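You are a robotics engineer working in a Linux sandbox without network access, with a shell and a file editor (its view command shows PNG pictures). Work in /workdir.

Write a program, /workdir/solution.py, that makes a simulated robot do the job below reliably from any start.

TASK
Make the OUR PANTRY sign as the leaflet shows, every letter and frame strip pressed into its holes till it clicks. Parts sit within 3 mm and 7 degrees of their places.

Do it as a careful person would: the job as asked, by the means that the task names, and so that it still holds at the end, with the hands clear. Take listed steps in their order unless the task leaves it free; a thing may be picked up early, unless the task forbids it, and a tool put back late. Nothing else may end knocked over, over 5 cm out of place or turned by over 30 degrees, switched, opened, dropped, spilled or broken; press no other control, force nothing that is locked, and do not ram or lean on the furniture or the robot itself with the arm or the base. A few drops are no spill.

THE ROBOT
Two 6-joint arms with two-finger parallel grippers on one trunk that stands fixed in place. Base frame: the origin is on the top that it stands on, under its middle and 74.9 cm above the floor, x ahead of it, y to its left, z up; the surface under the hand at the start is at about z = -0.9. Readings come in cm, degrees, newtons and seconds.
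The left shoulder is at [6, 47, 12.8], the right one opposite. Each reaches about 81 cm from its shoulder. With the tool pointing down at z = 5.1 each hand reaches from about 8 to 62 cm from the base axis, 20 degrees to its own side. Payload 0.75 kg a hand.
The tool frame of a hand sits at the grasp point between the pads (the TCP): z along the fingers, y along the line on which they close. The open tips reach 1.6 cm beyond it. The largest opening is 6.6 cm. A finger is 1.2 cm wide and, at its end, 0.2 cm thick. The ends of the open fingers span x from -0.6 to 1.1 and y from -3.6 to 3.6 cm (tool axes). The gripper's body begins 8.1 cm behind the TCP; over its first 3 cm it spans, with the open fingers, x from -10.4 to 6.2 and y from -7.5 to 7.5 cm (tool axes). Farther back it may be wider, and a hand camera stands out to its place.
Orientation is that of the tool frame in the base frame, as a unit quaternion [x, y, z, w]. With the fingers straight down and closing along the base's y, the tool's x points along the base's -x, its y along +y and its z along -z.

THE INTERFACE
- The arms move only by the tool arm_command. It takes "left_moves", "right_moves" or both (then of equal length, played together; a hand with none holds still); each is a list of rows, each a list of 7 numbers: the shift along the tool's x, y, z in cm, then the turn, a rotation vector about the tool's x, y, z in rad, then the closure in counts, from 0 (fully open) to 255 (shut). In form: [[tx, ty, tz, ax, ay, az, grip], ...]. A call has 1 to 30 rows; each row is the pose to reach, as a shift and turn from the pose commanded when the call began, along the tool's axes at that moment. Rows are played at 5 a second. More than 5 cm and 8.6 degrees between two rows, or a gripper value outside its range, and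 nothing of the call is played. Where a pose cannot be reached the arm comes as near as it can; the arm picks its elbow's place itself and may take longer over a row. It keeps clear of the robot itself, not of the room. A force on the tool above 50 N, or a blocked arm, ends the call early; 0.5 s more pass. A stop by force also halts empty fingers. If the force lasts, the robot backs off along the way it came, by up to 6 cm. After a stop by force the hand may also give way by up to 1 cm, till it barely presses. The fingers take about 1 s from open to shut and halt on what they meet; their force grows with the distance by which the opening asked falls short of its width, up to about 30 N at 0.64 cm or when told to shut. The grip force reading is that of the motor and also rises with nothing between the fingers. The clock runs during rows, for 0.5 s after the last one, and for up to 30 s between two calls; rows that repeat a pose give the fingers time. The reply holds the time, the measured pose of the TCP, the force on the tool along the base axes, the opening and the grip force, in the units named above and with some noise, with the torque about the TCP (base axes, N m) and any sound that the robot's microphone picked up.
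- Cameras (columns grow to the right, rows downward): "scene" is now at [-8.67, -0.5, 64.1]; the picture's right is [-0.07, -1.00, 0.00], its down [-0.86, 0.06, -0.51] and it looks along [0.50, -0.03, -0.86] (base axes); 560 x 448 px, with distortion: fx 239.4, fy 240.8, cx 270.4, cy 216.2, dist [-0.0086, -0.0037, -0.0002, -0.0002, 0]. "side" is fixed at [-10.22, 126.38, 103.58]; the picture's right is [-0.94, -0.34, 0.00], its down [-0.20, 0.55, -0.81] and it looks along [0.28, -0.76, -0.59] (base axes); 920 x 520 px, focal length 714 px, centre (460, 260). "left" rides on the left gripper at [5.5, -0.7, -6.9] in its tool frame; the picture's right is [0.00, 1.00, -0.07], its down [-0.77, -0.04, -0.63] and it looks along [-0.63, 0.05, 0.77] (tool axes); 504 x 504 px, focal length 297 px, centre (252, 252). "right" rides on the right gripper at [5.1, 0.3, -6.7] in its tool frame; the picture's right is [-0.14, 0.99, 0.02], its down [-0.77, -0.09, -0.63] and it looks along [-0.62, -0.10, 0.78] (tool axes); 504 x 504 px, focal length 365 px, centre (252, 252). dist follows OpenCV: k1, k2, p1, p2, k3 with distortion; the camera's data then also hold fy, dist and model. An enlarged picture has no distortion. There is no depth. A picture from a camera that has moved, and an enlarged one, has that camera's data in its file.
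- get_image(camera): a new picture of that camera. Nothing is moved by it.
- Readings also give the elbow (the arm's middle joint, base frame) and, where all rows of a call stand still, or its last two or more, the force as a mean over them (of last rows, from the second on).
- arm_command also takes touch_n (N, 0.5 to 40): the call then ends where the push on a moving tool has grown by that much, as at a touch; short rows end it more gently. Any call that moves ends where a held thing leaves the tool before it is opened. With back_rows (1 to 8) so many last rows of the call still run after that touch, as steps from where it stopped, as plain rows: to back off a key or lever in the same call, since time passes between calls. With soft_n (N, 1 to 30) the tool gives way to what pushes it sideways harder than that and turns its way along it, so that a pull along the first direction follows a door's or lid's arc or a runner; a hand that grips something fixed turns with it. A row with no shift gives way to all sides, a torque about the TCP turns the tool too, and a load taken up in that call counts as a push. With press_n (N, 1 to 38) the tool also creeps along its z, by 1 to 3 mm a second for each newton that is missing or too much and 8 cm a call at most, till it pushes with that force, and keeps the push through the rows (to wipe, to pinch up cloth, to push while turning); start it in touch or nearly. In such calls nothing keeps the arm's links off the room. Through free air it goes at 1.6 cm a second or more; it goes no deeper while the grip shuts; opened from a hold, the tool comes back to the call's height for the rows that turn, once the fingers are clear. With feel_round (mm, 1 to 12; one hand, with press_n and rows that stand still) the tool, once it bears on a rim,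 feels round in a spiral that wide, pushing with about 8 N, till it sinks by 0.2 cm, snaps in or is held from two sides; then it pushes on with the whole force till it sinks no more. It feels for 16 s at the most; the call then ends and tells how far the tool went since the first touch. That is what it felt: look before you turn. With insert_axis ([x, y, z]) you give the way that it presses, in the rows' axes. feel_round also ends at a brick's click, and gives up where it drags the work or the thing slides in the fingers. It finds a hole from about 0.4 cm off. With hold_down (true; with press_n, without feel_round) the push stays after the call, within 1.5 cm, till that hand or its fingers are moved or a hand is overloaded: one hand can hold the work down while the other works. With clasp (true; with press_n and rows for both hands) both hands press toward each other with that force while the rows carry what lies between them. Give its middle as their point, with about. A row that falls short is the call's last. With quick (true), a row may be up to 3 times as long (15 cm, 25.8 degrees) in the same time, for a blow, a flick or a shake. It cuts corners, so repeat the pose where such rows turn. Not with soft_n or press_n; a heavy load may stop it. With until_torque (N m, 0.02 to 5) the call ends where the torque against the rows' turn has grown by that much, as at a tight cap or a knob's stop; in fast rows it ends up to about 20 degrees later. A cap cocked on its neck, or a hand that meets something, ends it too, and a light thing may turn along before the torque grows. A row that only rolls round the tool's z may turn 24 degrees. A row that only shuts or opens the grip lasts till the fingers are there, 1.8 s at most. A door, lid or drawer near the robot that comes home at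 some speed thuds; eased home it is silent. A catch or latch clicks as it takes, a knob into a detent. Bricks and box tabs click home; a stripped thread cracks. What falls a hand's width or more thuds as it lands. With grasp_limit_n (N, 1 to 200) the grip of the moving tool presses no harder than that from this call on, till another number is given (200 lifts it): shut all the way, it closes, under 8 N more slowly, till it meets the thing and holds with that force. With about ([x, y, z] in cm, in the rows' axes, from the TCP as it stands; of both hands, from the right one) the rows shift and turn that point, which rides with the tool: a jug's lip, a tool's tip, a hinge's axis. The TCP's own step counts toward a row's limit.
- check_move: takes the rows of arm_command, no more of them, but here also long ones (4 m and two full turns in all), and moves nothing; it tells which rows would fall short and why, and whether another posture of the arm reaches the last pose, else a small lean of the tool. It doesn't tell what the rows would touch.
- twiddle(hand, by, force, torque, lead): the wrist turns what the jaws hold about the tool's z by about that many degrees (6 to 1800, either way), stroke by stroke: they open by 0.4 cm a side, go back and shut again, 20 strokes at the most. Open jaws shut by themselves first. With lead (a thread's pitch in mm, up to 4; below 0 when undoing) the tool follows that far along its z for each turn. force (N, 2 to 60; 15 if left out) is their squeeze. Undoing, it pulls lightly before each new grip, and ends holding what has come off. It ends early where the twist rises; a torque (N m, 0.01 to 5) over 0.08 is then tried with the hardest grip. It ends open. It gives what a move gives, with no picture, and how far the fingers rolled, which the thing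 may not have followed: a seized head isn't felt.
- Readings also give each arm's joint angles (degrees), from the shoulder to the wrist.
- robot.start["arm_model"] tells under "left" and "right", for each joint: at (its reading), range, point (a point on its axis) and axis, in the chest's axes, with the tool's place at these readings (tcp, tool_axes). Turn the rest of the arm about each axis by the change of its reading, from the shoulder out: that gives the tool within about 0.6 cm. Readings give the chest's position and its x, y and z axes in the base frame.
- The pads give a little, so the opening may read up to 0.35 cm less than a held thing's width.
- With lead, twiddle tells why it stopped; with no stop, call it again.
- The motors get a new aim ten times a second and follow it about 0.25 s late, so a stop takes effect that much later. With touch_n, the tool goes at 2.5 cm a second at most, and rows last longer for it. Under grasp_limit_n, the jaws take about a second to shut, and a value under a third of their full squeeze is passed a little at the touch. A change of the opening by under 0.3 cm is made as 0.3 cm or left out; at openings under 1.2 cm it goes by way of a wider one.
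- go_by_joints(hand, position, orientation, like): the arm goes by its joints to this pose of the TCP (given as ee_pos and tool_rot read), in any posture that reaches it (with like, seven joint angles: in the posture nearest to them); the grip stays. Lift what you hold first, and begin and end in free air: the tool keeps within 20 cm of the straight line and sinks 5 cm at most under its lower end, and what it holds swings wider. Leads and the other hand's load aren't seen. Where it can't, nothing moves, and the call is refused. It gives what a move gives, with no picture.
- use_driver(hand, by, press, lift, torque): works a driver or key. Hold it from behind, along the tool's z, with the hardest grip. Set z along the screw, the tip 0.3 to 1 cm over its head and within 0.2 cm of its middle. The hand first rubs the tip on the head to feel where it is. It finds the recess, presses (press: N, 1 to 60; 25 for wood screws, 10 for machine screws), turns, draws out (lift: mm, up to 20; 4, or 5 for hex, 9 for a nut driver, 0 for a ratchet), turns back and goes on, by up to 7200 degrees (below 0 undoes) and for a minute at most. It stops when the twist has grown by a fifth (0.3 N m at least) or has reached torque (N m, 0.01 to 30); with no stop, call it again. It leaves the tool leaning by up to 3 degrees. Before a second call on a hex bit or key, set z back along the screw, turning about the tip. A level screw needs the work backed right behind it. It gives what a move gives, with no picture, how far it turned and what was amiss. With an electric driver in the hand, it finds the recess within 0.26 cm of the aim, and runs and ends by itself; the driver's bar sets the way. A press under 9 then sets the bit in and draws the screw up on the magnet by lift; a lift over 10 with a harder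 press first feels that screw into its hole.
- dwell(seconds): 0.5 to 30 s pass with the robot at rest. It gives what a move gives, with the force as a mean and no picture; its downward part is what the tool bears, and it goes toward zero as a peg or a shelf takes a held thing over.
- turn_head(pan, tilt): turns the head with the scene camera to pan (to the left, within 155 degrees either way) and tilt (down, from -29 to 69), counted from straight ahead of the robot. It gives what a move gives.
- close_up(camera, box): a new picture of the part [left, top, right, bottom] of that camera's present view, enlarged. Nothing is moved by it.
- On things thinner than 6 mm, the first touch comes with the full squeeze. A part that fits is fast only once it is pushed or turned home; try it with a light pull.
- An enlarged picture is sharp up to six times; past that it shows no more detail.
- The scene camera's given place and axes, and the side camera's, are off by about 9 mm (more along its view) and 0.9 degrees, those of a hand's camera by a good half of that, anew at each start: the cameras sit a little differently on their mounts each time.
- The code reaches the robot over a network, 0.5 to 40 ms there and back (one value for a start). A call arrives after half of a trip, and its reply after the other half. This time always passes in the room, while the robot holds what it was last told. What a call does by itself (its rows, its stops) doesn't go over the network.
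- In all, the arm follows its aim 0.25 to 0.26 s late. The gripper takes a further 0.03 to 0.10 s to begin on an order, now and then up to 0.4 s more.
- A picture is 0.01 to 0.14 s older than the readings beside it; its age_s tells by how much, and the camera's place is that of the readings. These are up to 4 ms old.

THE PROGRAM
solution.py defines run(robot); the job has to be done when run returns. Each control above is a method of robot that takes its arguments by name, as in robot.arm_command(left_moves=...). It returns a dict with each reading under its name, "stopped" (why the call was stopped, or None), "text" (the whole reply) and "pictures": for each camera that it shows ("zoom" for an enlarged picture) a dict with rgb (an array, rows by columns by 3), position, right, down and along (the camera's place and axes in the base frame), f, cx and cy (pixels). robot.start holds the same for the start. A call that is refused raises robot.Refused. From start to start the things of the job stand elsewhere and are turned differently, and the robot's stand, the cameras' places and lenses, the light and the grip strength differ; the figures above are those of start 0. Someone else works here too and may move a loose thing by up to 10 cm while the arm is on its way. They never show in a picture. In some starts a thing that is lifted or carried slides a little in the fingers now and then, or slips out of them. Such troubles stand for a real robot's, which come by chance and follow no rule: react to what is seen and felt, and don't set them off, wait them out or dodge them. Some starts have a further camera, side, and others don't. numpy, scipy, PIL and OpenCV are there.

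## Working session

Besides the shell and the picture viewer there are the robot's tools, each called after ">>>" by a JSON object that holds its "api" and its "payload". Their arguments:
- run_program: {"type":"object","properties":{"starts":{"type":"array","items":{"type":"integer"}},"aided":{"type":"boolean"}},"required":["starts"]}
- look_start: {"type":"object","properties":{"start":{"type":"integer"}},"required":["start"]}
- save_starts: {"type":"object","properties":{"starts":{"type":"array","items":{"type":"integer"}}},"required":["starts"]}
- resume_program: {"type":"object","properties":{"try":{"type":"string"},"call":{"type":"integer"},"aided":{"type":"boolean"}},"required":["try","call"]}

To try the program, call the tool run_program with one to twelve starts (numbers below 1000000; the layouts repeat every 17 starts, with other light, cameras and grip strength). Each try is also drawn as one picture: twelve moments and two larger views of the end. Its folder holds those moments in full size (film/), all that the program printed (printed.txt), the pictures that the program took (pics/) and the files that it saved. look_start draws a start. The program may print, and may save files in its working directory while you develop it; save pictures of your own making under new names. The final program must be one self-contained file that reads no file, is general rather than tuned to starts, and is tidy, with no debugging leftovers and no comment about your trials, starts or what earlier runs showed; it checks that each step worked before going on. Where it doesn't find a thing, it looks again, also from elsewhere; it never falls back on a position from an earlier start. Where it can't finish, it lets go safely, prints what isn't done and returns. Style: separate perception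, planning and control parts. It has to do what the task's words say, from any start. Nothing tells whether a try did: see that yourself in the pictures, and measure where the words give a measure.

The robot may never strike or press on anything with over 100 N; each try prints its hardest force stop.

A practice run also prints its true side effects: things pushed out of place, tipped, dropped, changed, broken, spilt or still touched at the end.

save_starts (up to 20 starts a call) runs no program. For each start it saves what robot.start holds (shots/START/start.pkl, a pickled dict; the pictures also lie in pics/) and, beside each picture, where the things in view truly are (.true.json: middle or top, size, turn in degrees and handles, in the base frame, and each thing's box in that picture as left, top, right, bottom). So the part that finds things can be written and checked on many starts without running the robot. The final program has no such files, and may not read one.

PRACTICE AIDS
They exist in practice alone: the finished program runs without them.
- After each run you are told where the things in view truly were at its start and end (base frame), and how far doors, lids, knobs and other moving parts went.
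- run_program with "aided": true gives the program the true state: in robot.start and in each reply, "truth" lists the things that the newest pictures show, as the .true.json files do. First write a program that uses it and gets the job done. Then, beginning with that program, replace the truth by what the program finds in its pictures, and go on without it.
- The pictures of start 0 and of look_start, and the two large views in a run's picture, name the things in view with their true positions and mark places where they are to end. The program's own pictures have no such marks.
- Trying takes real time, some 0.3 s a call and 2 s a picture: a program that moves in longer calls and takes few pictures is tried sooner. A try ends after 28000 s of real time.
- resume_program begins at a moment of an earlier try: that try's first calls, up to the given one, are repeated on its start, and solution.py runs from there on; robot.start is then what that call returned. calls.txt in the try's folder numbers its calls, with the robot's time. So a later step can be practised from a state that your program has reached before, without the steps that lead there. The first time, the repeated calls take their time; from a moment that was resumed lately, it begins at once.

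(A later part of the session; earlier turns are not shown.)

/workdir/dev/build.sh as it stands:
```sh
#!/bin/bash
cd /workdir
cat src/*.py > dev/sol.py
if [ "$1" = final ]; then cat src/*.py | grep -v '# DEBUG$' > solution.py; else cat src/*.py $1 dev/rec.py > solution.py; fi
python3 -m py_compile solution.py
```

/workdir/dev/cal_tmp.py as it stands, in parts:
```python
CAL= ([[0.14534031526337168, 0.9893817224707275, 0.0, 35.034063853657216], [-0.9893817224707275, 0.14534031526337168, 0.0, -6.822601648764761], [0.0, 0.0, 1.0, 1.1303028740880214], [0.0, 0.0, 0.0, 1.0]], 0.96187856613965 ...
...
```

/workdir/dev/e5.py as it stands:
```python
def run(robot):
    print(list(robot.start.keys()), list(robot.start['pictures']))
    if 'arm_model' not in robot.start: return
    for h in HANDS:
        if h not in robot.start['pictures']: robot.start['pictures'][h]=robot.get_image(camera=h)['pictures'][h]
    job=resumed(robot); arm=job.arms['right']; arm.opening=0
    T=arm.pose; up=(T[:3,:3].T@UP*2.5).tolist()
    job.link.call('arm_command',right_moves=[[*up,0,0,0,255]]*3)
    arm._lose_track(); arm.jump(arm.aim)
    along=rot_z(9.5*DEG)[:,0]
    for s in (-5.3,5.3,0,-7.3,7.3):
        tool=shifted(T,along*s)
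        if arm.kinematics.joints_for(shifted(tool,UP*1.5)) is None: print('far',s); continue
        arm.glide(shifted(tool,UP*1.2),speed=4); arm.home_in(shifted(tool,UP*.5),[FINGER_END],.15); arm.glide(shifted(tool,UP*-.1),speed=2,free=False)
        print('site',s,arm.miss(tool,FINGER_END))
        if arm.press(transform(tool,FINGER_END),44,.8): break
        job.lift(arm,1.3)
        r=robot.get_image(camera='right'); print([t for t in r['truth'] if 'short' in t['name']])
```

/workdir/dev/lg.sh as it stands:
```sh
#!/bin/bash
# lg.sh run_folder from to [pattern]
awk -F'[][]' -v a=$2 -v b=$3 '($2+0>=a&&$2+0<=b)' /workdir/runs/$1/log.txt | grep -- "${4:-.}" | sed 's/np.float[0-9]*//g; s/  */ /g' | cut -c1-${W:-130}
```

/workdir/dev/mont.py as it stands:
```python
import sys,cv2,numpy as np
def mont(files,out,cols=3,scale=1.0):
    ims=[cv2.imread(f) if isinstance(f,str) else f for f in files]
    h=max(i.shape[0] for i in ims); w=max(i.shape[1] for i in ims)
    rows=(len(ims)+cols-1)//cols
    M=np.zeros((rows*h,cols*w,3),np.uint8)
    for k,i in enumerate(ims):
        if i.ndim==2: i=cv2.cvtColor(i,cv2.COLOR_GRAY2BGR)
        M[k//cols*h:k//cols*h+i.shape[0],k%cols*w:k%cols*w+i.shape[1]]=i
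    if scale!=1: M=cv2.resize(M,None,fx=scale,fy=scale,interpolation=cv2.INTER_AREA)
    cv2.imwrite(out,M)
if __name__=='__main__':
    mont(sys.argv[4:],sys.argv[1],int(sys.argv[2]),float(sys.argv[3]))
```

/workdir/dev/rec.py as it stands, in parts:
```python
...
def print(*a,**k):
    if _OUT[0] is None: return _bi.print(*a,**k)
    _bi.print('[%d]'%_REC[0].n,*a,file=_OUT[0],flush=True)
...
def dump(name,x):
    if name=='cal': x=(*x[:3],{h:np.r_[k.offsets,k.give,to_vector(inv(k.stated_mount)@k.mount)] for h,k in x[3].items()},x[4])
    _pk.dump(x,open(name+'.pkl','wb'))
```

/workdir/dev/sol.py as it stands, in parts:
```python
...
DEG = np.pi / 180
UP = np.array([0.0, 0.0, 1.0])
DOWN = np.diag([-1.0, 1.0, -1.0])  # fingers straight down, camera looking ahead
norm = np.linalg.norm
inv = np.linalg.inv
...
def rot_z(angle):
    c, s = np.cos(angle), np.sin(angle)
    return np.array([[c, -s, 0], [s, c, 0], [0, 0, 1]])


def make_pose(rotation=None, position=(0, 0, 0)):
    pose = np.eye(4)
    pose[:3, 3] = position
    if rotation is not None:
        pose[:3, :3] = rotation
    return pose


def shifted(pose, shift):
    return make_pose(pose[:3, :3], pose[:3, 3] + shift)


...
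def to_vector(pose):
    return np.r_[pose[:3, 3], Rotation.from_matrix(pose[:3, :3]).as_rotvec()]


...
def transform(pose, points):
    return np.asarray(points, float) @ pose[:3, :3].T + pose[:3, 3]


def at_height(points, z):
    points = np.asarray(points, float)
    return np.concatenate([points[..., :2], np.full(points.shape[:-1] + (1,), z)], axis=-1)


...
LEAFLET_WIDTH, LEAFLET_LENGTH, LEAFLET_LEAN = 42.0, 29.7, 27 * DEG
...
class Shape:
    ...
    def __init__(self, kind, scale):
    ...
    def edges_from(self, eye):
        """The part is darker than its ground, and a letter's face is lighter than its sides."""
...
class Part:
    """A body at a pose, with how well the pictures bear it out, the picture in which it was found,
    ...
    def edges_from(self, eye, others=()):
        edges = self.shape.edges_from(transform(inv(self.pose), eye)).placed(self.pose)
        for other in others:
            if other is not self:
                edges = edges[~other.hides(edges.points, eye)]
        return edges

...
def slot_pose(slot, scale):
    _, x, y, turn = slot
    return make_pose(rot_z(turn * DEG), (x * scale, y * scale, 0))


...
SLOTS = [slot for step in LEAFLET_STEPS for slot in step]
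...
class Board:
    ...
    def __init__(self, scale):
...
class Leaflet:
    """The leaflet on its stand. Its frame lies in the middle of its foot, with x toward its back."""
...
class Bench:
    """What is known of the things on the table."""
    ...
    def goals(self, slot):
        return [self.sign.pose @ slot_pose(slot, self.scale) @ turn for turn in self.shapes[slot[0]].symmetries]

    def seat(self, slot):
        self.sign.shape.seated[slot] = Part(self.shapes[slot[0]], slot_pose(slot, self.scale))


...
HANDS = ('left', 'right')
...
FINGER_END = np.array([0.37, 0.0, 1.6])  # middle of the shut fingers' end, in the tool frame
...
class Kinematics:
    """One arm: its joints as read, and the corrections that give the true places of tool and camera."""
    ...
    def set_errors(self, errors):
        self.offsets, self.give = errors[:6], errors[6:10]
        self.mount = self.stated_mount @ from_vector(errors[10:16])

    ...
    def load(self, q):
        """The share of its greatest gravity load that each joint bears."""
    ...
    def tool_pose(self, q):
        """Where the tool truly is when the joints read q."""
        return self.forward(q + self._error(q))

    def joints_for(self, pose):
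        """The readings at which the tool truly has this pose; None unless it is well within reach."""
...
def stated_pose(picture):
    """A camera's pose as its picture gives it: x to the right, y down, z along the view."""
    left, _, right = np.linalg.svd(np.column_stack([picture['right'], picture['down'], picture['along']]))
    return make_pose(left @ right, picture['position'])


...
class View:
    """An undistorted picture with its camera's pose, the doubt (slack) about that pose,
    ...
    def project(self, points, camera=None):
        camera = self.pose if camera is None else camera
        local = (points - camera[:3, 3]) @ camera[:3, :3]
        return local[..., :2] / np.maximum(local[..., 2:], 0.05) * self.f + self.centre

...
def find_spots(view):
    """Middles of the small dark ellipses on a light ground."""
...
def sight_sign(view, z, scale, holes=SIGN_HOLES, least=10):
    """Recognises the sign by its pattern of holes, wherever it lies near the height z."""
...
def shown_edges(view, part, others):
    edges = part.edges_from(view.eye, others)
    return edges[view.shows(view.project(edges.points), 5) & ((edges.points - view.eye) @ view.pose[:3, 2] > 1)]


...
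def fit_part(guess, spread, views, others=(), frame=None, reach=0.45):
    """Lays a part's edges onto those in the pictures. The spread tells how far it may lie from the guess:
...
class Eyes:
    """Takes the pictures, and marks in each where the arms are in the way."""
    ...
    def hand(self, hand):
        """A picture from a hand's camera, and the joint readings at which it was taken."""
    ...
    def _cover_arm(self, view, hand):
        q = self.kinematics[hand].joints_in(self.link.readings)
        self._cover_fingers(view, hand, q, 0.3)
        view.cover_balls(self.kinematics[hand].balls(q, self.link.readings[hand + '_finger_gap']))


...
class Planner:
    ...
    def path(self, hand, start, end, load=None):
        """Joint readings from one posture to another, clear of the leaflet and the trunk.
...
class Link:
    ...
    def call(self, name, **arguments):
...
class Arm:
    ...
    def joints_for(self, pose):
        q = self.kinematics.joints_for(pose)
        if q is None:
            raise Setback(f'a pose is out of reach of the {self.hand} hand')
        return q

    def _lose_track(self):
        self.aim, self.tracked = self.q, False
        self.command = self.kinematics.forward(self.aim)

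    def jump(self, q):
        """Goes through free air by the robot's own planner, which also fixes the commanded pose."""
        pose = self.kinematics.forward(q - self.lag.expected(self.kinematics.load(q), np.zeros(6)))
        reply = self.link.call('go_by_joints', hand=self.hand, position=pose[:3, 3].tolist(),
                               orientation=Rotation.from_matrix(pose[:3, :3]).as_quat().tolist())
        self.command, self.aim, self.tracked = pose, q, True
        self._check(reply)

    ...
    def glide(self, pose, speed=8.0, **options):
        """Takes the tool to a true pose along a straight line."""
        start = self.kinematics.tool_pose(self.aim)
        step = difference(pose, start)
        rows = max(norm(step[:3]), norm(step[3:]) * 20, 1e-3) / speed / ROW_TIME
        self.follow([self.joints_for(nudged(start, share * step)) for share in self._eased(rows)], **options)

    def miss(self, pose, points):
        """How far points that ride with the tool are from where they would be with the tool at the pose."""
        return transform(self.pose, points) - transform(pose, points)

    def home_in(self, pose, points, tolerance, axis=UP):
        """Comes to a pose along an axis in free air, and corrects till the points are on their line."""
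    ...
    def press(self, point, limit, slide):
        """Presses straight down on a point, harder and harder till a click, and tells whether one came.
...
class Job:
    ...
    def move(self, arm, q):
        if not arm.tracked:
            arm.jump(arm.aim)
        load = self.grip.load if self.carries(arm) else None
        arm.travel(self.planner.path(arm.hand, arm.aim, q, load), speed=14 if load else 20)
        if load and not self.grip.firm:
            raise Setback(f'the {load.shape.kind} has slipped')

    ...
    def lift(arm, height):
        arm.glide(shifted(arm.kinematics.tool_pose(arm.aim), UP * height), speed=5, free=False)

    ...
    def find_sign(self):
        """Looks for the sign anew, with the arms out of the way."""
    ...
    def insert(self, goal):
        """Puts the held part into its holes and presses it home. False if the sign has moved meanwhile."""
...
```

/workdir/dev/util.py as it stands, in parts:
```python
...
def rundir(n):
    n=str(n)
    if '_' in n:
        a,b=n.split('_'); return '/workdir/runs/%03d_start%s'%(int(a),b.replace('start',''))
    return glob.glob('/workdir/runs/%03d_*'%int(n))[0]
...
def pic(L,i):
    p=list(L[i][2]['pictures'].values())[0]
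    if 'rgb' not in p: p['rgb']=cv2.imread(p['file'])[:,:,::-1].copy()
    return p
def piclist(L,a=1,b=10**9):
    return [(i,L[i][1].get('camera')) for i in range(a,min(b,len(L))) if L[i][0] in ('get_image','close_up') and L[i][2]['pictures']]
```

```bash
cd /workdir; cat > dev/mkcal.py <<'E'
import sys,pickle,numpy as np
sys.path.insert(0,'dev'); from util import rundir,load
c=pickle.load(open(rundir(sys.argv[1])+'/cal.pkl','rb')); s=load(sys.argv[1])[0][2]
print('CAL=',repr((c[0].tolist(),float(c[1]),c[2].tolist(),{h:v.tolist() for h,v in c[3].items()},c[4].tolist())))
S={k:s[k] for k in ('arm_model','chest position','left_ee_pos','right_ee_pos')}
S['pictures']={h:{k:np.array(s['pictures'][h][k]).tolist() for k in ('position','right','down','along')} for h in ('left','right')}
print('START0=',repr(S))
print('''
def resumed(robot):
    job=Job(robot)
    for h,k in job.kinematics.items(): k.__init__(START0,h); k.set_errors(np.array(CAL[3][h])); job.arms[h]._lose_track()
    job.bench=Bench(np.array(CAL[0]),CAL[1]); job.bench.leaflet=Part(Leaflet(),np.array(CAL[4])); job.planner=Planner(job.bench,job.kinematics)
    p=robot.get_image(camera='scene')['pictures']['scene']; job.eyes.overview=View(p,np.array(CAL[2]))
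    return job
''')
E
sed -i '2,5d' dev/e5.py; python3 dev/mkcal.py 10_2 > dev/cal_tmp.py; cat dev/cal_tmp.py dev/e5.py > dev/exp.py; dev/build.sh dev/exp.py
```

```text
(no output)
```

>>> {"api": "resume_program", "payload": {"try": "010_start2", "call": 450, "aided": true}}

```text
start 2: the program ran to its end; ended at 648 s after 0 calls; force stops 0; side effects: sign strip3 is still touched; picture: runs/013_start2/film.png
truly, at the start (base frame, cm): sign board middle [35.2, -7.0, 0.5], turned -82.0 degrees; o-shaped letter middle [33.1, 26.2, 1.5], turned 100.0 degrees; u-shaped letter middle [24.8, 30.2, 1.5], turned -80.0 degrees; r-shaped letter middle [40.5, 27.5, 1.5], turned -80.0 degrees; p-shaped letter middle [32.1, 31.5, 1.5], turned -80.0 degrees; a-shaped letter middle [26.7, 19.6, 1.5], turned -80.0 degrees; n-shaped letter middle [39.5, 32.9, 1.5], turned 100.0 degrees; t-shaped letter middle [34.1, 20.9, 1.5], turned -80.0 degrees; r-shaped letter middle [25.7, 24.8, 1.5], turned -80.0 degrees; y-shaped letter middle [41.5, 22.3, 1.5], turned -80.0 degrees; long frame strip middle [38.4, -29.5, 1.7], turned -174.0 degrees; long frame strip middle [39.2, -37.6, 1.7], turned -174.0 degrees; short frame strip middle [38.8, -33.6, 1.7], turned 96.0 degrees; short frame strip middle [39.6, -41.6, 1.7], turned 96.0 degrees; letter board middle [33.1, 26.2, 0.6], turned -80.0 degrees; pantry sign leaflet middle [59.8, 5.3, 13.2], turned -82.0 degrees
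truly, at the end (base frame, cm): sign board middle [35.1, -7.0, 0.5], turned -81.0 degrees; r-shaped letter middle [32.7, -14.3, 1.4], turned -80.0 degrees; p-shaped letter middle [29.8, 3.5, 1.4], turned -81.0 degrees; a-shaped letter middle [30.5, -0.9, 1.4], turned -80.0 degrees; n-shaped letter middle [31.3, -5.4, 1.4], turned 99.0 degrees; t-shaped letter middle [32.0, -9.8, 1.4], turned -80.0 degrees; r-shaped letter middle [39.3, -11.0, 1.4], turned -80.0 degrees; y-shaped letter middle [33.5, -18.7, 1.4], turned -80.0 degrees; long frame strip middle [26.4, -8.5, 1.6], turned -81.0 degrees; long frame strip middle [43.8, -5.6, 1.6], turned 99.0 degrees; short frame strip middle [38.7, -33.6, 1.7], turned 96.0 degrees; short frame strip middle [32.5, 8.2, 1.8], turned 100.0 degrees; letter board middle [32.8, 26.5, 0.6], turned -80.0 degrees; pantry sign leaflet middle [59.8, 5.3, 13.2], turned -82.0 degrees; frame board middle [38.9, -35.6, 0.6], turned -84.0 degrees
^
  File "solution.py", line 2061, in run
    job=resumed(robot); arm=job.arms['right']; arm.opening=0
  File "solution.py", line 2054, in resumed
    job=Job(robot)
  File "solution.py", line 1653, in __init__
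    self.kinematics = {hand: Kinematics(robot.start, hand) for hand in HANDS}
                             ~~~~~~~~~~^^^^^^^^^^^^^^^^^^^
  File "solution.py", line 494, in __init__
    self.stated_mount = from_vector(to_vector(inv(tool) @ stated_pose(start['pictures'][hand])))
                                                                      ~~~~~~~~~~~~~~~~~^^^^^^
KeyError: 'left'
```

```bash
cd /workdir; W=330 dev/lg.sh 013_start2 0 200 | grep -v 'home\|press [12]'
```

```text
[0] Traceback (most recent call last):
 File "solution.py", line 2101, in run
 try: _run(rec)
 ~~~~^^^^^
 File "solution.py", line 2061, in run
 job=resumed(robot); arm=job.arms['right']; arm.opening=0
 File "solution.py", line 2054, in resumed
 job=Job(robot)
 File "solution.py", line 1653, in __init__
 self.kinematics = {hand: Kinematics(robot.start, hand) for hand in HANDS}
 ~~~~~~~~~~^^^^^^^^^^^^^^^^^^^
 File "solution.py", line 494, in __init__
 self.stated_mount = from_vector(to_vector(inv(tool) @ stated_pose(start['pictures'][hand])))
 ~~~~~~~~~~~~~~~~~^^^^^^
KeyError: 'left'
```

```bash
cd /workdir; sed -i "s/^    job=Job(robot)$/    robot.start['pictures']=START0['pictures']; job=Job(robot)/" dev/mkcal.py; python3 dev/mkcal.py 10_2 > dev/cal_tmp.py; cat dev/cal_tmp.py dev/e5.py > dev/exp.py; dev/build.sh dev/exp.py
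```

```text
(no output)
```

>>> {"api": "resume_program", "payload": {"try": "010_start2", "call": 450, "aided": true}}

```text
start 2: the program ran to its end; ended at 701 s after 44 calls; force stops 0; side effects: none; picture: runs/014_start2/film.png
truly, at the start (base frame, cm): sign board middle [35.2, -7.0, 0.5], turned -82.0 degrees; o-shaped letter middle [33.1, 26.2, 1.5], turned 100.0 degrees; u-shaped letter middle [24.8, 30.2, 1.5], turned -80.0 degrees; r-shaped letter middle [40.5, 27.5, 1.5], turned -80.0 degrees; p-shaped letter middle [32.1, 31.5, 1.5], turned -80.0 degrees; a-shaped letter middle [26.7, 19.6, 1.5], turned -80.0 degrees; n-shaped letter middle [39.5, 32.9, 1.5], turned 100.0 degrees; t-shaped letter middle [34.1, 20.9, 1.5], turned -80.0 degrees; r-shaped letter middle [25.7, 24.8, 1.5], turned -80.0 degrees; y-shaped letter middle [41.5, 22.3, 1.5], turned -80.0 degrees; long frame strip middle [38.4, -29.5, 1.7], turned -174.0 degrees; long frame strip middle [39.2, -37.6, 1.7], turned -174.0 degrees; short frame strip middle [38.8, -33.6, 1.7], turned 96.0 degrees; short frame strip middle [39.6, -41.6, 1.7], turned 96.0 degrees; letter board middle [33.1, 26.2, 0.6], turned -80.0 degrees; pantry sign leaflet middle [59.8, 5.3, 13.2], turned -82.0 degrees
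truly, at the end (base frame, cm): sign board middle [35.1, -7.2, 0.5], turned -80.0 degrees; o-shaped letter middle [37.7, -2.1, 1.4], turned 100.0 degrees; u-shaped letter middle [38.5, -6.6, 1.4], turned -80.0 degrees; r-shaped letter middle [32.8, -14.5, 1.4], turned -80.0 degrees; p-shaped letter middle [29.7, 3.3, 1.4], turned -80.0 degrees; a-shaped letter middle [30.5, -1.2, 1.4], turned -80.0 degrees; n-shaped letter middle [31.2, -5.6, 1.4], turned 100.0 degrees; t-shaped letter middle [32.0, -10.1, 1.4], turned -80.0 degrees; r-shaped letter middle [39.3, -11.2, 1.4], turned -79.0 degrees; y-shaped letter middle [33.6, -19.0, 1.4], turned -79.0 degrees; long frame strip middle [26.4, -8.8, 1.6], turned -80.0 degrees; long frame strip middle [43.8, -5.7, 1.6], turned 100.0 degrees; short frame strip middle [38.7, -33.6, 1.7], turned 96.0 degrees; short frame strip middle [32.4, 7.9, 1.8], turned 100.0 degrees; letter board middle [32.8, 26.5, 0.6], turned -80.0 degrees; pantry sign leaflet middle [59.8, 5.3, 13.2], turned -82.0 degrees
```

```bash
cd /workdir; W=330 dev/lg.sh 014_start2 0 200 | grep -v 'home\|press [12]'
```

```text
[7] site -5.3 [0.02 0.11 0.24]
[8] press 7.0 [-0.03 -0.14 -0.65] [0.39 0.83 4.6 ]
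[12] press 35.0 [-0.03 -0.21 -0.7 ] [ 2.19 10.5 13.19]
[13] press 42.0 [-0.11 -0.41 -0.7 ] [ 2.52 8.39 17.17]
[14] press 49.0 [-0.1 -0.42 -0.74] [ 0.9 4.78 25.54]
[15] press 56.0 [-0.1 -0.42 -0.74] [ 0.61 2.03 29.62]
[16] press 63.0 [-0.1 -0.42 -0.75] [ 1.42 5.06 35.91]
[19] [{'name': 'short frame strip', 'centre': [38.7, -33.6, 1.7], 'size': [1.5, 16.0, 2.5], 'yaw': 96.0, 'tilt': 0, 'foot_top_z': [0.5, 3.0]}, {'name': 'short frame strip', 'centre': [32.4, 7.9, 1.8], 'size': [1.5, 16.0, 2.5], 'yaw': 100.0, 'tilt': 0, 'foot_top_z': [0.5, 3.0]}]
[19] far 5.3
[23] site 0 [ 0.02 0.02 -0.03]
[24] press 7.0 [ 0. 0.03 -0.02] [1.67 3.9 8.39]
[28] press 35.0 [ 0.01 -0.04 -0.04] [ 3.39 10.62 33.08]
[29] press 39.54603984764489 [ 0. -0.08 -0.05] [-0.66 -1.38 29.38]
[30] press 46.54603984764489 [ 0.01 -0.1 -0.05] [ 0.19 0.14 31.28]
[31] press 52.905594681346074 [-0. -0.09 -0.04] [-0.12 -1.28 35.21]
[32] press 57.28886328758293 [ 0. -0.11 -0.05] [ 0.46 0.8 40.46]
[33] press 60.28886328758293 [-0. -0.12 -0.06] [ 1.18 3.98 43.73]
[36] [{'name': 'short frame strip', 'centre': [38.7, -33.6, 1.7], 'size': [1.5, 16.0, 2.5], 'yaw': 96.0, 'tilt': 0, 'foot_top_z': [0.5, 3.0]}, {'name': 'short frame strip', 'centre': [32.4, 7.9, 1.8], 'size': [1.5, 16.0, 2.5], 'yaw': 100.0, 'tilt': 0, 'foot_top_z': [0.5, 3.0]}]
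[40] site -7.3 [-0.04 0.03 -0.05]
[41] press 7.0 [-0.02 -0.24 -1.02] [-0.34 -0.92 1.42]
[44] [{'name': 'short frame strip', 'centre': [38.7, -33.6, 1.7], 'size': [1.5, 16.0, 2.5], 'yaw': 96.0, 'tilt': 0, 'foot_top_z': [0.5, 3.0]}, {'name': 'short frame strip', 'centre': [32.4, 7.9, 1.8], 'size': [1.5, 16.0, 2.5], 'yaw': 100.0, 'tilt': 0, 'foot_top_z': [0.5, 3.0]}]
[44] far 7.3
```

```bash
cd /workdir; cat > dev/e5.py <<'E'
def run(robot):
    job=resumed(robot); arm=job.arms['right']; arm.opening=0
    T=arm.pose; up=(T[:3,:3].T@UP*2.5).tolist()
    job.link.call('arm_command',right_moves=[[*up,0,0,0,255]]*3)
    arm._lose_track(); arm.jump(arm.aim)
    for s in SLOTS[:12]: job.bench.seat(s)
    job.find_sign(); seat=job.bench.goals(SLOTS[11])[0]; shape=job.bench.shapes['short strip']
    print('was at',transform(inv(seat)@T,FINGER_END))
    arm=job.arms['left']; arm.opening=0
    for k,s in enumerate((4,3,2,1,0)):
        tool=make_pose(rot_z(9.5*DEG)@DOWN,transform(seat,(s,0,shape.height)))@make_pose(position=-FINGER_END)
        if k==0: job.move(arm,arm.joints_for(shifted(tool,UP*3)))
        arm.glide(shifted(tool,UP*1.2),speed=4); arm.home_in(shifted(tool,UP*.5),[FINGER_END],.15); arm.glide(shifted(tool,UP*-.1),speed=2,free=False)
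        print('site',s,arm.miss(tool,FINGER_END))
        ok=arm.press(transform(tool,FINGER_END),42,.8)
        job.lift(arm,1.3)
        if ok: break
E
cat dev/cal_tmp.py dev/e5.py > dev/exp.py; dev/build.sh dev/exp.py
```

```text
(no output)
```

>>> {"api": "resume_program", "payload": {"try": "010_start2", "call": 450}}

```text
start 2: the program ran to its end; ended at 710 s after 47 calls; force stops 0; side effects: the hand isn't clear of sign strip3; picture: runs/015_start2/film.png
truly, at the start (base frame, cm): sign board middle [35.2, -7.0, 0.5], turned -82.0 degrees; o-shaped letter middle [33.1, 26.2, 1.5], turned 100.0 degrees; u-shaped letter middle [24.8, 30.2, 1.5], turned -80.0 degrees; r-shaped letter middle [40.5, 27.5, 1.5], turned -80.0 degrees; p-shaped letter middle [32.1, 31.5, 1.5], turned -80.0 degrees; a-shaped letter middle [26.7, 19.6, 1.5], turned -80.0 degrees; n-shaped letter middle [39.5, 32.9, 1.5], turned 100.0 degrees; t-shaped letter middle [34.1, 20.9, 1.5], turned -80.0 degrees; r-shaped letter middle [25.7, 24.8, 1.5], turned -80.0 degrees; y-shaped letter middle [41.5, 22.3, 1.5], turned -80.0 degrees; long frame strip middle [38.4, -29.5, 1.7], turned -174.0 degrees; long frame strip middle [39.2, -37.6, 1.7], turned -174.0 degrees; short frame strip middle [38.8, -33.6, 1.7], turned 96.0 degrees; short frame strip middle [39.6, -41.6, 1.7], turned 96.0 degrees; letter board middle [33.1, 26.2, 0.6], turned -80.0 degrees; pantry sign leaflet middle [59.8, 5.3, 13.2], turned -82.0 degrees
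truly, at the end (base frame, cm): sign board middle [35.1, -7.0, 0.5], turned -81.0 degrees; o-shaped letter middle [37.8, -1.9, 1.4], turned 100.0 degrees; u-shaped letter middle [38.6, -6.5, 1.4], turned -81.0 degrees; r-shaped letter middle [32.7, -14.3, 1.4], turned -80.0 degrees; p-shaped letter middle [29.8, 3.5, 1.4], turned -81.0 degrees; a-shaped letter middle [30.5, -0.9, 1.4], turned -80.0 degrees; n-shaped letter middle [31.3, -5.4, 1.4], turned 99.0 degrees; t-shaped letter middle [32.0, -9.8, 1.4], turned -80.0 degrees; r-shaped letter middle [39.3, -11.0, 1.4], turned -80.0 degrees; y-shaped letter middle [33.5, -18.7, 1.4], turned -80.0 degrees; long frame strip middle [26.4, -8.5, 1.6], turned -81.0 degrees; long frame strip middle [43.8, -5.6, 1.6], turned 99.0 degrees; short frame strip middle [38.7, -33.6, 1.7], turned 96.0 degrees; short frame strip middle [32.6, 8.1, 1.6], turned 99.0 degrees; letter board middle [32.8, 26.5, 0.6], turned -80.0 degrees; pantry sign leaflet middle [59.8, 5.3, 13.2], turned -82.0 degrees
```

```bash
cd /workdir; W=330 dev/lg.sh 015_start2 0 200 | grep -v 'home'
```

```text
[5] sign 0.9213863060016906 [-0.15 -0.03 0. 0. -0. 0.03]
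[5] was at [-4.83 -0.07 2. ]
[11] site 4 [-0.05 -0.04 0.12]
[12] press 7.0 [ 0.01 -0.02 -0.01] [-1.28 1.92 12.94]
[13] press 14.0 [ 0.01 -0.01 -0.02] [ 1.05 -0.98 17.66]
[14] press 21.0 [ 0. -0.02 -0.02] [ 0.55 -0.89 20.58]
[15] press 28.0 [ 0. -0.03 -0.04] [ 1.65 -2.3 25.13]
[16] press 35.0 [ 0. -0.03 -0.04] [ 0.31 -0.33 31.26]
[17] press 40.36836061060772 [ 0. -0.03 -0.05] [ 2.82 -3.4 40.41]
[23] site 3 [ 0.05 -0.01 0.16]
[24] press 7.0 [-0.02 0.03 -0.02] [-0.1 0.38 13.86]
[25] press 14.0 [-0.01 0.01 -0.02] [-0.78 1.15 16.77]
[26] press 21.0 [-0.02 0.03 -0.02] [-0.81 1.07 20.74]
[27] press 28.0 [-0.01 0.02 -0.04] [-0.39 -0.02 25.9 ]
[28] press 35.0 [-0.01 0.02 -0.04] [ 0.42 -0.22 27.61]
[29] press 42.0 [-0.02 0.01 -0.06] [-0.73 0.91 31.58]
[30] press 47.19922944916926 [-0.02 0.01 -0.07] [-1.33 2.15 35.05]
[31] press 50.62870085723441 [-0.03 0.02 -0.06] [-2.51 4.07 36.57]
[32] press 53.62870085723441 [-0.03 0.02 -0.06] [-0.45 1.03 39.25]
[33] press 56.62870085723441 [-0.02 0.04 -0.08] [-2.4 3.45 40.68]
[39] site 2 [-0. -0.02 0.17]
[40] press 7.0 [-0.01 0.03 0. ] [-0.66 0.92 14.52]
[41] press 14.0 [-0.01 0.02 -0.01] [-1.03 1.9 16.79]
[42] press 21.0 [-0.01 0.02 -0.03] [-0.41 1.61 19.63]
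[43] press 28.0 [-0.01 0.02 -0.03] [-1.17 1.79 23.36]
[44] press 35.0 [-0.01 0.02 -0.04] [-1.25 2.49 28.3 ]
[45] !! ['heard: snap'] None
[45] press 41.78159115793895 [-0.04 0.04 -0.16] [ 1.3 -1.43 34.63]
```

```bash
cd /workdir
python3 - <<'E'
import sys; sys.path.insert(0,'dev')
from util import *
from sol import *
from mont import mont
ims=[]
for r in ('10_0','10_7'):
    L=load(r); c=pickle.load(open(rundir(r)+'/cal.pkl','rb'))
    for i,cam in piclist(L,8,28):
        p=pic(L,i); v=View(p,stated_pose(p)); sp=find_spots(v); s=sight_sign(v,c[0][2,3],c[1])
        print(r,i,cam,len(sp),s and s.count)
        if not s:
            im=p['rgb'][:,:,::-1].copy()
            for u in sp: cv2.circle(im,tuple(np.int32(u)),8,(0,0,255),1)
            ims.append(im)
mont(ims[:8],'dev/a.jpg',4,.8)
E
```

```text
10_0 9 left 20 16
10_0 11 left 16 11
10_0 13 left 26 18
10_0 15 left 12 None
10_0 17 left 23 15
10_0 19 left 17 None
10_0 21 left 10 None
10_0 23 left 23 20
10_0 25 left 24 19
10_7 9 left 23 22
10_7 11 left 20 11
10_7 13 left 12 10
10_7 15 left 11 None
10_7 17 left 28 20
10_7 19 left 23 None
10_7 21 left 24 20
10_7 23 left 18 14
10_7 25 left 14 11
```

View /workdir/dev/a.jpg

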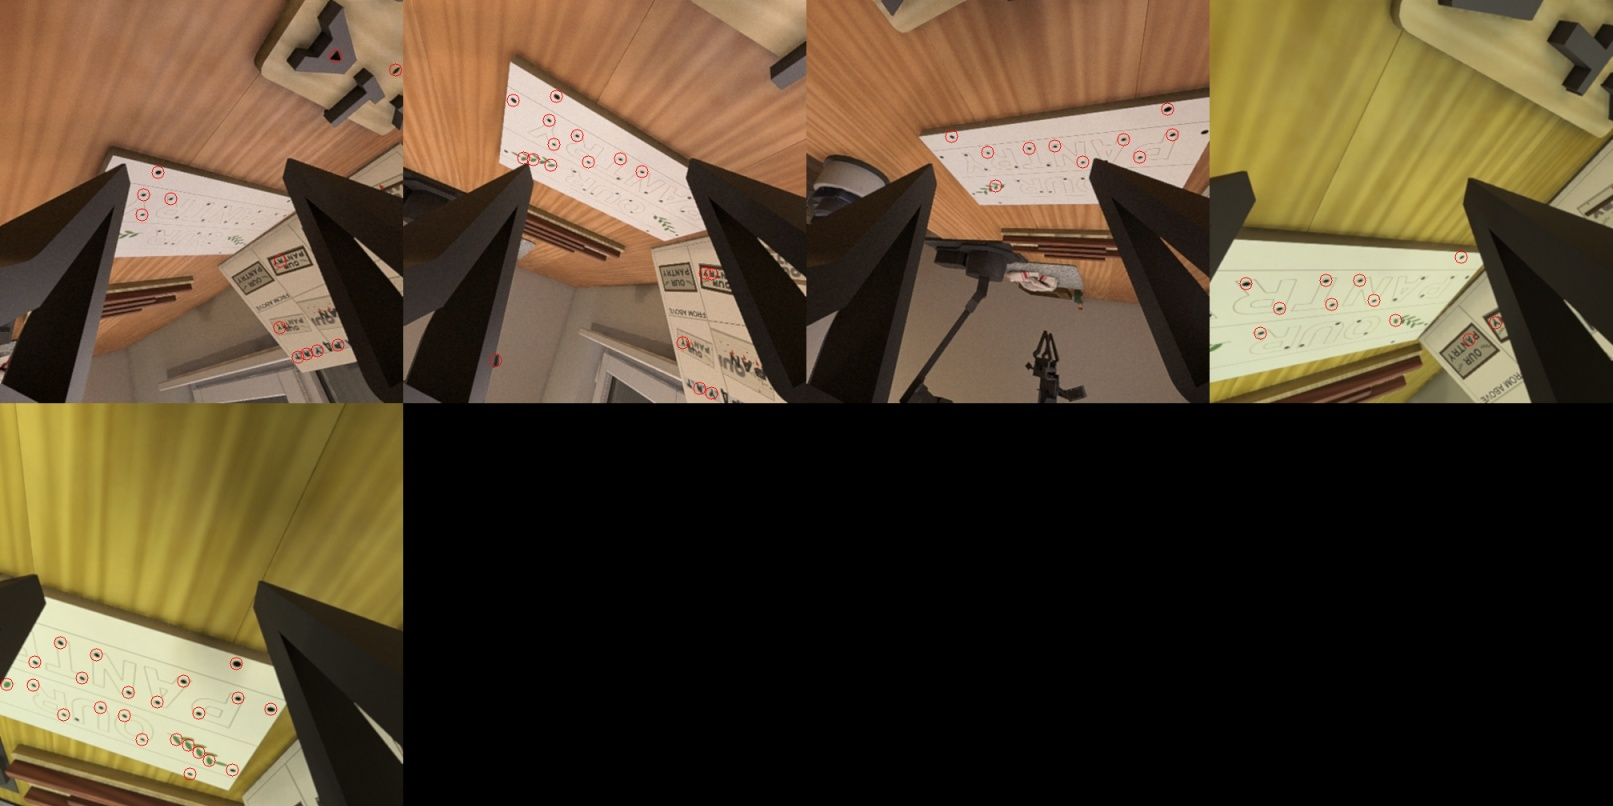

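```bash
cd /workdir; cat > dev/stats.py <<'E'
import sys,re,glob
for d in sorted(sum([glob.glob('/workdir/runs/%03d_*'%int(a)) for a in sys.argv[1:]],[])):
    out=[];last=None
    def flush():
        global last
        if last is not None: out.append('%.2f'%last if last>.33 else '+'); last=None
    for l in open(d+'/log.txt'):
        if '=====' in l: flush(); out.append('|'+l.split("'")[1][0])
        elif ' down ' in l and 'set down' not in l:
            v=[float(x) for x in re.findall(r'-?\d+\.\d*',l.split('[')[2])]
            if ' down 0.7' in l: flush()
            last=(v[2]+v[5])/2
    flush(); print(d[-12:],' '.join(out).replace('0.','.'))
E
python3 dev/stats.py 9 10
```

```text
s/009_start3 |U .63 .66 + |R + |O .73 + |A + |N + |P + |R + |T + |Y + |l .59 + |l |l .68 + |s + |s .60 +
s/010_start0 |U .62 .62 .62 + |R .71 .72 .59 .67 .67 .66 + |O .66 .74 + |A + |N + |P .64 .58 .56 .64 .62 .57 + |R |R + |T + |Y + |l .58 + |l + |s .46 + |s |s 2.56 2.52 |s |s |s
/010_start16 |U + |R |R + |O + |A + |N + |P .71 + |R |R |R |R |R |R
s/010_start2 |U + |R + |O + |A + |N + |P .74 + |R + |T + |Y .40 + |l + |l + |s 1.40 1.29 1.14 + |s |s 2.42 2.40 2.45 2.43 2.40 |s 2.42 2.41 2.42 2.44 2.37 2.39 2.41 2.38 2.35
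s/010_start6 |U + |R + |O + |A + |N + |P + |R |R |R |R |R |R
s/010_start7 |U + |R + |O |O |O |O |O |O
s/010_start8 |U + |R + |O + |A + |N + |P + |R + |T + |Y + |l .42 + |l + |l + |l + |s + |s +
```

```bash
cd /workdir; dev/lg.sh 010_start0 78 420 '===\|sides\|sign \|load\|route\|grasp\|down -0.1' | head -48
```

```text
[78] route insert left 1.6 3.8989974746299816 [ 0. 0.26 -0.97]
[80] sides U 0.88 [30.27 32.38 -0.09] [-0.01 0.01 1. ]
[87] grasp [-0.06 0.07 -0.03] [-0.08 0.09 -0.03] 0.45 -0.1389974746299818 [-0.23 0.04 0.02]
[91] sign 1.0 [ 0.02 0. -0. 0. -0. 0. ] 1.0 [-0.02 -0.03 0. -0. 0.07 -0.04]
[91] load 0.95 [ 0. 0.04 -0.06 0.39 0.93 -0.1 ]
[104] down -0.1 [ 0.05 -0.09 0.61 0.06 -0.1 0.63] [-0.6 2.2 9.1]
[109] sign 1.0 [ 0. -0. -0. 0. -0. -0.] 1.0 [-0.01 -0. 0. -0. 0.04 -0.04]
[109] load 0.94 [ 0. -0.01 0.01 -0.44 -0.4 -0.13]
[116] down -0.1 [ 0.05 -0.12 0.62 0.06 -0.12 0.63] [ 0.8 -0.4 13.2]
[123] down -0.1 [ 0.15 -0.05 0.17 0.16 -0.06 0.17] [ 2.1 -0.6 0.2]
[132] ===== ('R', 4.825, 3.615, 0) 201.6
[132] route insert left 1.6 4.185688465411598 [-0.26 0. -0.97]
[134] sides R 0.81 [30.75 27.04 -0.07] [-0. 0.01 1. ]
[140] grasp [-0.05 0.01 0.06] [-0.01 0.06 0.02] 0.6 0.004311534588402388 [ 0.08 -0.04 3.38]
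[144] sign 1.0 [-0.04 0.12 -0. 0. -0. -0.09] 0.96 [ 0.02 -0.06 0.04 -0.02 0.12 0. ]
[144] load 0.88 [ 0.07 0.02 -0.08 0.13 -0.57 1.53]
[164] sign 1.0 [-0. -0. -0. 0. -0. 0.02] 0.95 [ 0.02 -0.05 0.05 0.01 0.1 -0. ]
[164] load 0.88 [ 0.01 0. 0.02 -0.16 -0.78 0.06]
[172] down -0.1 [ 0. -0.03 0.59 0.01 -0.02 0.59] [-1.7 4.4 5.7]
[190] sign 1.0 [ 0.01 0.01 -0. 0. -0. -0. ] 0.97 [-0. -0.05 0.04 -0.01 0.11 0.01]
[190] load 0.91 [ 0.03 0. 0.06 0.01 -1.88 0.15]
[206] down -0.1 [-0.05 -0.08 0.07 -0.03 -0.07 0.06] [0.5 0.4 3. ]
[224] ===== ('O', -4.79, 3.64, 0) 309.5
[224] route insert left 2.9 4.5010485552713755 [-0.71 0. -0.71]
[226] sides O 0.84 [38.21 27.76 -0.09] [-0.01 0. 1. ]
[232] grasp [-0.01 0.03 0.03] [-0.01 0.03 0.02] 0.6 -0.20104855527137566 [-1.64 2.17 2.16]
[236] sign 1.0 [ 0.01 0.08 -0. 0. -0. -0.09] 0.95 [ 0.02 -0.09 0.09 -0.17 0.04 0.06]
[236] load 0.93 [ 0. 0. -0.01 0.42 0.4 0.35]
[254] sign 1.0 [-0.04 0.05 -0. 0. -0. -0.01] 0.95 [ 0.01 -0.09 0.06 -0.16 0.05 0.08]
[254] load 0.93 [-0. 0.01 -0. 0.47 0.33 -0.42]
[262] down -0.1 [ 0.04 -0.02 0.18 0.04 -0.02 0.17] [-1.4 5.1 3.7]
[270] ===== ('A', -7.01, -3.67, 0) 366.3
[270] route insert left 0.6 3.7174265138016245 [-0.08 0.25 -0.97]
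[273] sides A 0.87 [31.28 21.64 -0.09] [-0. 0.01 1. ]
[279] grasp [-0.05 0.07 0.05] [-0.03 0.08 0.01] 0.6 -0.11742651380162439 [ 0.1 -0.41 4.12]
[283] sign 0.85 [-0.01 -0.01 -0. 0. -0. -0.01] 0.97 [ 0.01 0.01 -0.02 -0.02 0.06 -0.01]
[283] load 0.87 [-0.02 0.08 -0.07 0.31 -0.32 0.08]
[289] down -0.1 [ 0.01 -0.09 0.07 0.01 -0.09 0.08] [-1.8 2.3 4.2]
[311] ===== ('N', -2.34, -3.66, 0) 422.6
[311] route insert left 1.0 4.223913930849147 [ 0. 0. -1.]
[313] sides N 0.76 [45.06 33.92 -0.13] [-0. 0. 1.]
[319] grasp [0.01 0.06 0.03] [0.15 0.01 0.18] 0.6 -0.013913930849146716 [ 2.42 -0.65 -0.76]
[323] sign 0.83 [-0.01 0.01 0. 0. -0. 0.01] 0.87 [-0. 0.02 -0.01 -0.08 0.01 -0.01]
[323] load 0.71 [ 0.16 -0.06 -0.04 -0.01 0.33 -2.18]
[331] down -0.1 [0.03 0.01 0.08 0.04 0.02 0.08] [-1.7 2.9 1.9]
[339] ===== ('P', -11.69, -3.73, 0) 458.2
[339] route insert left 2.0 4.319477594443018 [-0.5 0. -0.87]
[341] sides P 0.82 [37.62 33.15 -0.1 ] [-0. 0.01 1. ]
```

```bash
cd /workdir; cat > dev/rp.py <<'E'
import sys; sys.path.insert(0,'/workdir/dev')
from util import *
from sol import *
import sol
from mont import mont
class Run:
    def __init__(s,name):
        s.name=name; s.L=load(name); s.cal=c=pickle.load(open(rundir(name)+'/cal.pkl','rb'))
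        s.kin={h:Kinematics(s.L[0][2],h) for h in HANDS}
        for h in HANDS: s.kin[h].set_errors(c[3][h])
        s.bench=Bench(c[0],c[1]); s.scale=c[1]
        try: s.bench.leaflet=Part(Leaflet(*c[5:]),c[4])
        except TypeError: s.bench.leaflet=Part(Leaflet(LEAFLET_WIDTH/2),c[4])
        s.lines=open(rundir(name)+'/log.txt').read().split('\n')
    def call(s,*a,**k): pic(s.L,s.i); return s.L[s.i][2]
    def at(s,i):
        s.i=i; s.readings=next(s.L[k][2] for k in range(i,-1,-1) if 'left_ee_pos' in s.L[k][2])
    def view(s,i):
        s.at(i); e=Eyes(s,s.kin); cam=s.L[i][1]['camera']
        if cam=='scene':
            v=View(pic(s.L,i),s.cal[2],0.06)
            for h in HANDS: e._cover_arm(v,h)
        else: v,q=e.hand(cam); v.tool=s.kin[cam].tool_pose(q)
        v.cam=cam; return v
    def calls(s,word): return sorted({int(l[1:l.index(']')]) for l in s.lines if word in l and l.startswith('[')})
    def truth(s,i,word=''):
        return [t for t in s.L[i][2].get('truth',[]) if word in t['name']]
def draw(v,parts,z=2,others=(),crop=False):
    im=cv2.resize(np.uint8(v.rgb[:,:,::-1]),None,fx=z,fy=z,interpolation=cv2.INTER_CUBIC)
    cs,_=cv2.findContours(cv2.resize(v.covered,None,fx=z,fy=z),cv2.RETR_LIST,cv2.CHAIN_APPROX_SIMPLE); cv2.drawContours(im,cs,-1,(255,100,0),1)
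    U=[]
    for p in parts:
        e=shown_edges(v,p,others); U.append(v.project(e.points))
        for uv,o in zip(U[-1],e.outline): cv2.circle(im,tuple(np.int32(((uv+.5)*z-.5)*16)),12,(0,255,0) if o else (0,0,255),-1,cv2.LINE_AA,4)
    if crop:
        U=np.vstack(U)*z; c=(U.min(0)+U.max(0))/2; h=(U.max(0)-U.min(0)).max()*.6
        im=cv2.warpAffine(im,np.array([[crop/2/h,0,crop/2-c[0]*crop/2/h],[0,crop/2/h,crop/2-c[1]*crop/2/h]]),(crop,crop),flags=cv2.INTER_AREA)
    return im
E
dev/build.sh; cat > dev/o1.py <<'E'
from rp import *
import re
data=[]
for name in ('9_3','10_0','10_2','10_6','10_8','10_16'):
    R=Run(name); b=R.bench; pose=b.sign.pose; cur=None
    for l in R.lines:
        if '=====' in l:
            s=eval(l[l.index('('):l.index(')')+1])
            if cur and s!=cur: b.seat(cur)
            cur=s
        if 'Setback' in l and 'click' in l: break
        if '    sign ' in l:
            i=int(l[1:l.index(']')]); v=R.view(i-1)
            sg=fit_part(b.sign,(.3,.3,.05,.1,.1,1),[v])
            b.sign.pose=sg.pose
            data.append((name,i-1,sg.pose,list(b.sign.shape.seated),cur))
pickle.dump(data,open('dev/o1.pkl','wb')); print(len(data))
ims=[];seen=set()
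for name,i,pose,slots,cur in data[::-1]:
    if name not in('10_8',): continue
    R=Run(name); v=R.view(i); P=[Part(R.bench.shapes[s[0]],pose@slot_pose(s,R.scale)) for s in slots]
    for p in P:
        k=p.shape.kind
        if p.shape.is_letter and k not in seen and len(shown_edges(v,p,P).points)>.85*len(p.edges_from(v.eye,P).points):
            f=fit_part(p,(.2,.2,.05,.3,.3,2),[v],P); print(k,f.score,to_vector(inv(p.pose)@f.pose)); seen.add(k); ims.append(draw(v,[f],2,P,400))
mont(ims,'dev/a.jpg',4,1)
E
python3 dev/o1.py
```

```text
68
U 0.0 [ 0.  0.  0.  0.  0. -0.]Traceback (most recent call last):
  File "/workdir/dev/o1.py", line 25, in <module>
    f=fit_part(p,(.2,.2,.05,.3,.3,2),[v],P); print(k,f.score,to_vector(inv(p.pose)@f.pose)); seen.add(k); ims.append(draw(v,[f],2,P,400))
                                                                                                                     ~~~~^^^^^^^^^^^^^^^
  File "/workdir/dev/rp.py", line 36, in draw
    U=np.vstack(U)*z; c=(U.min(0)+U.max(0))/2; h=(U.max(0)-U.min(0)).max()*.6
                         ~~~~~^^^
    return umr_minimum(a, axis, None, out, keepdims, initial, where)
ValueError: zero-size array to reduction operation minimum which has no identity
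```

View /workdir/dev/a.jpg

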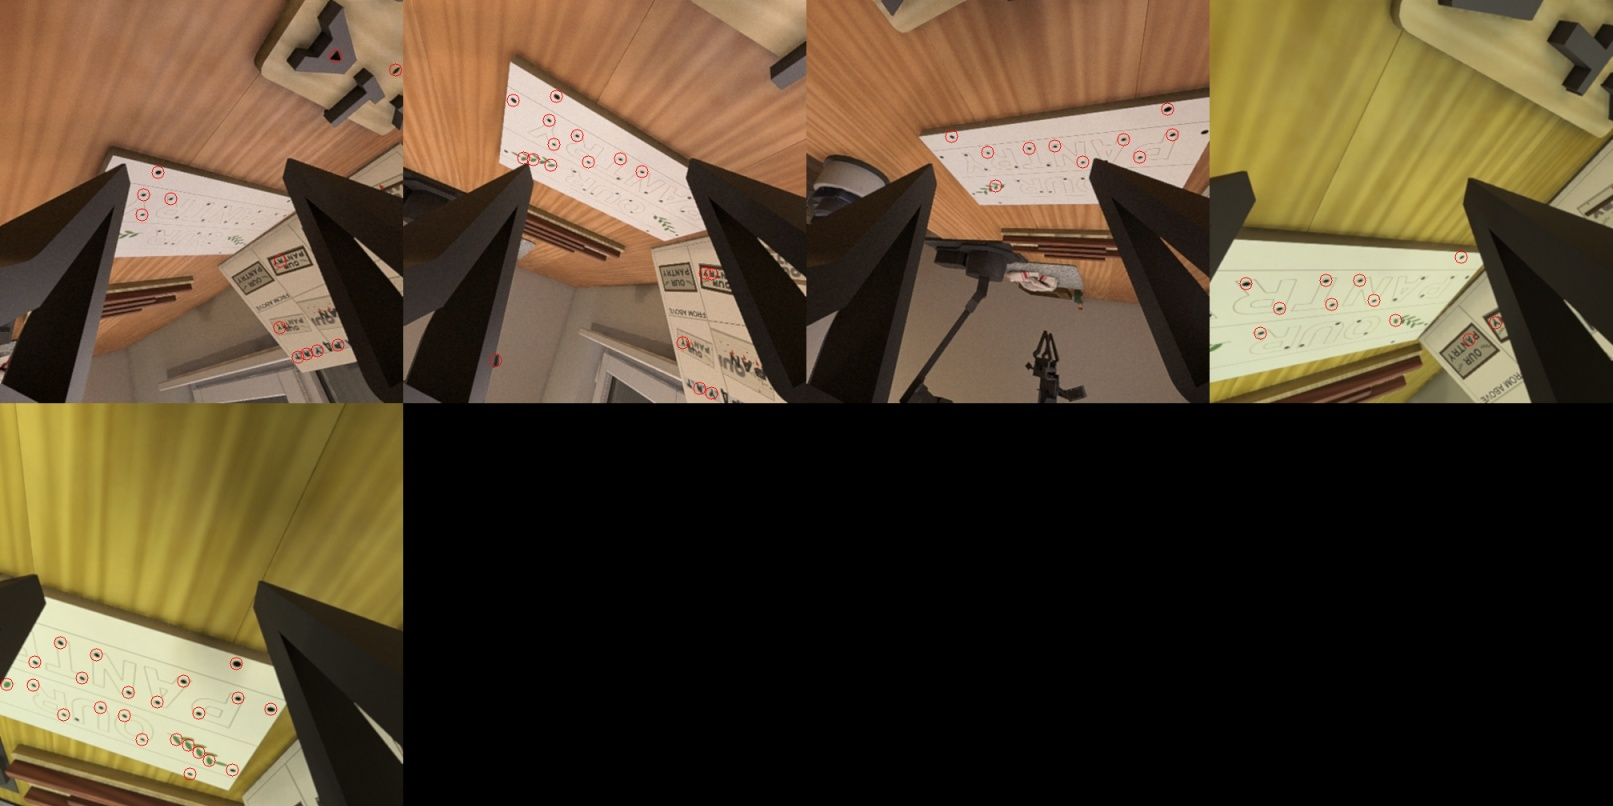

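```bash
cd /workdir; cat > dev/o2.py <<'E'
from rp import *
import re
data=[]
for name in ('9_3','10_0','10_2','10_6','10_8','10_16'):
    R=Run(name); b=R.bench
    for l in R.lines:
        if '   sides ' in l and 'strip' not in l:
            i=int(l[1:l.index(']')]); k=l.split()[2]; m=np.array([float(x) for x in l.split('[')[2].strip('] ').split()])
            if float(l.split()[3])<.6: continue
            t=min([t for t in R.L[0][2]['truth'] if 'letter' in t['name'] and 'board' not in t['name']],key=lambda t:norm(np.array(t['centre'][:2])-m[:2]))
            v=R.view(i); p=Part(b.shapes[k],make_pose(rot_z(t['yaw']*DEG),at_height(m,b.holder_top)))
            f=fit_part(p,(.3,.3,.05,.3,.3,2),[v]); data.append((name,i,k,f.pose,f.score))
pickle.dump(data,open('dev/o2.pkl','wb'))
print(' '.join('%s%.2f'%(d[2],d[4]) for d in data))
R=Run('10_8'); ims=[];seen=set()
for name,i,k,pose,s in data:
    if name=='10_8' and k not in seen: seen.add(k); ims.append(draw(R.view(i),[Part(R.bench.shapes[k],pose)],2,(),380))
mont(ims,'dev/a.jpg',4,1)
E
python3 dev/o2.py
```

```text
U0.80 R0.81 R0.79 O0.80 A0.82 N0.78 P0.90 T0.97 Y0.89 U0.78 R0.82 O0.84 A0.90 N0.67 P0.76 R0.87 T0.99 Y0.91 U0.82 R0.71 O0.91 A0.96 N0.77 P0.78 T0.94 Y0.89 U0.73 R0.71 O0.88 A0.85 N0.82 P0.82 R0.81 U0.88 R0.80 O0.89 A0.86 N0.79 P0.83 R0.90 T0.99 Y0.92 U0.88 R0.52 R0.55 O0.87 A0.92 N0.93 P0.66
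```

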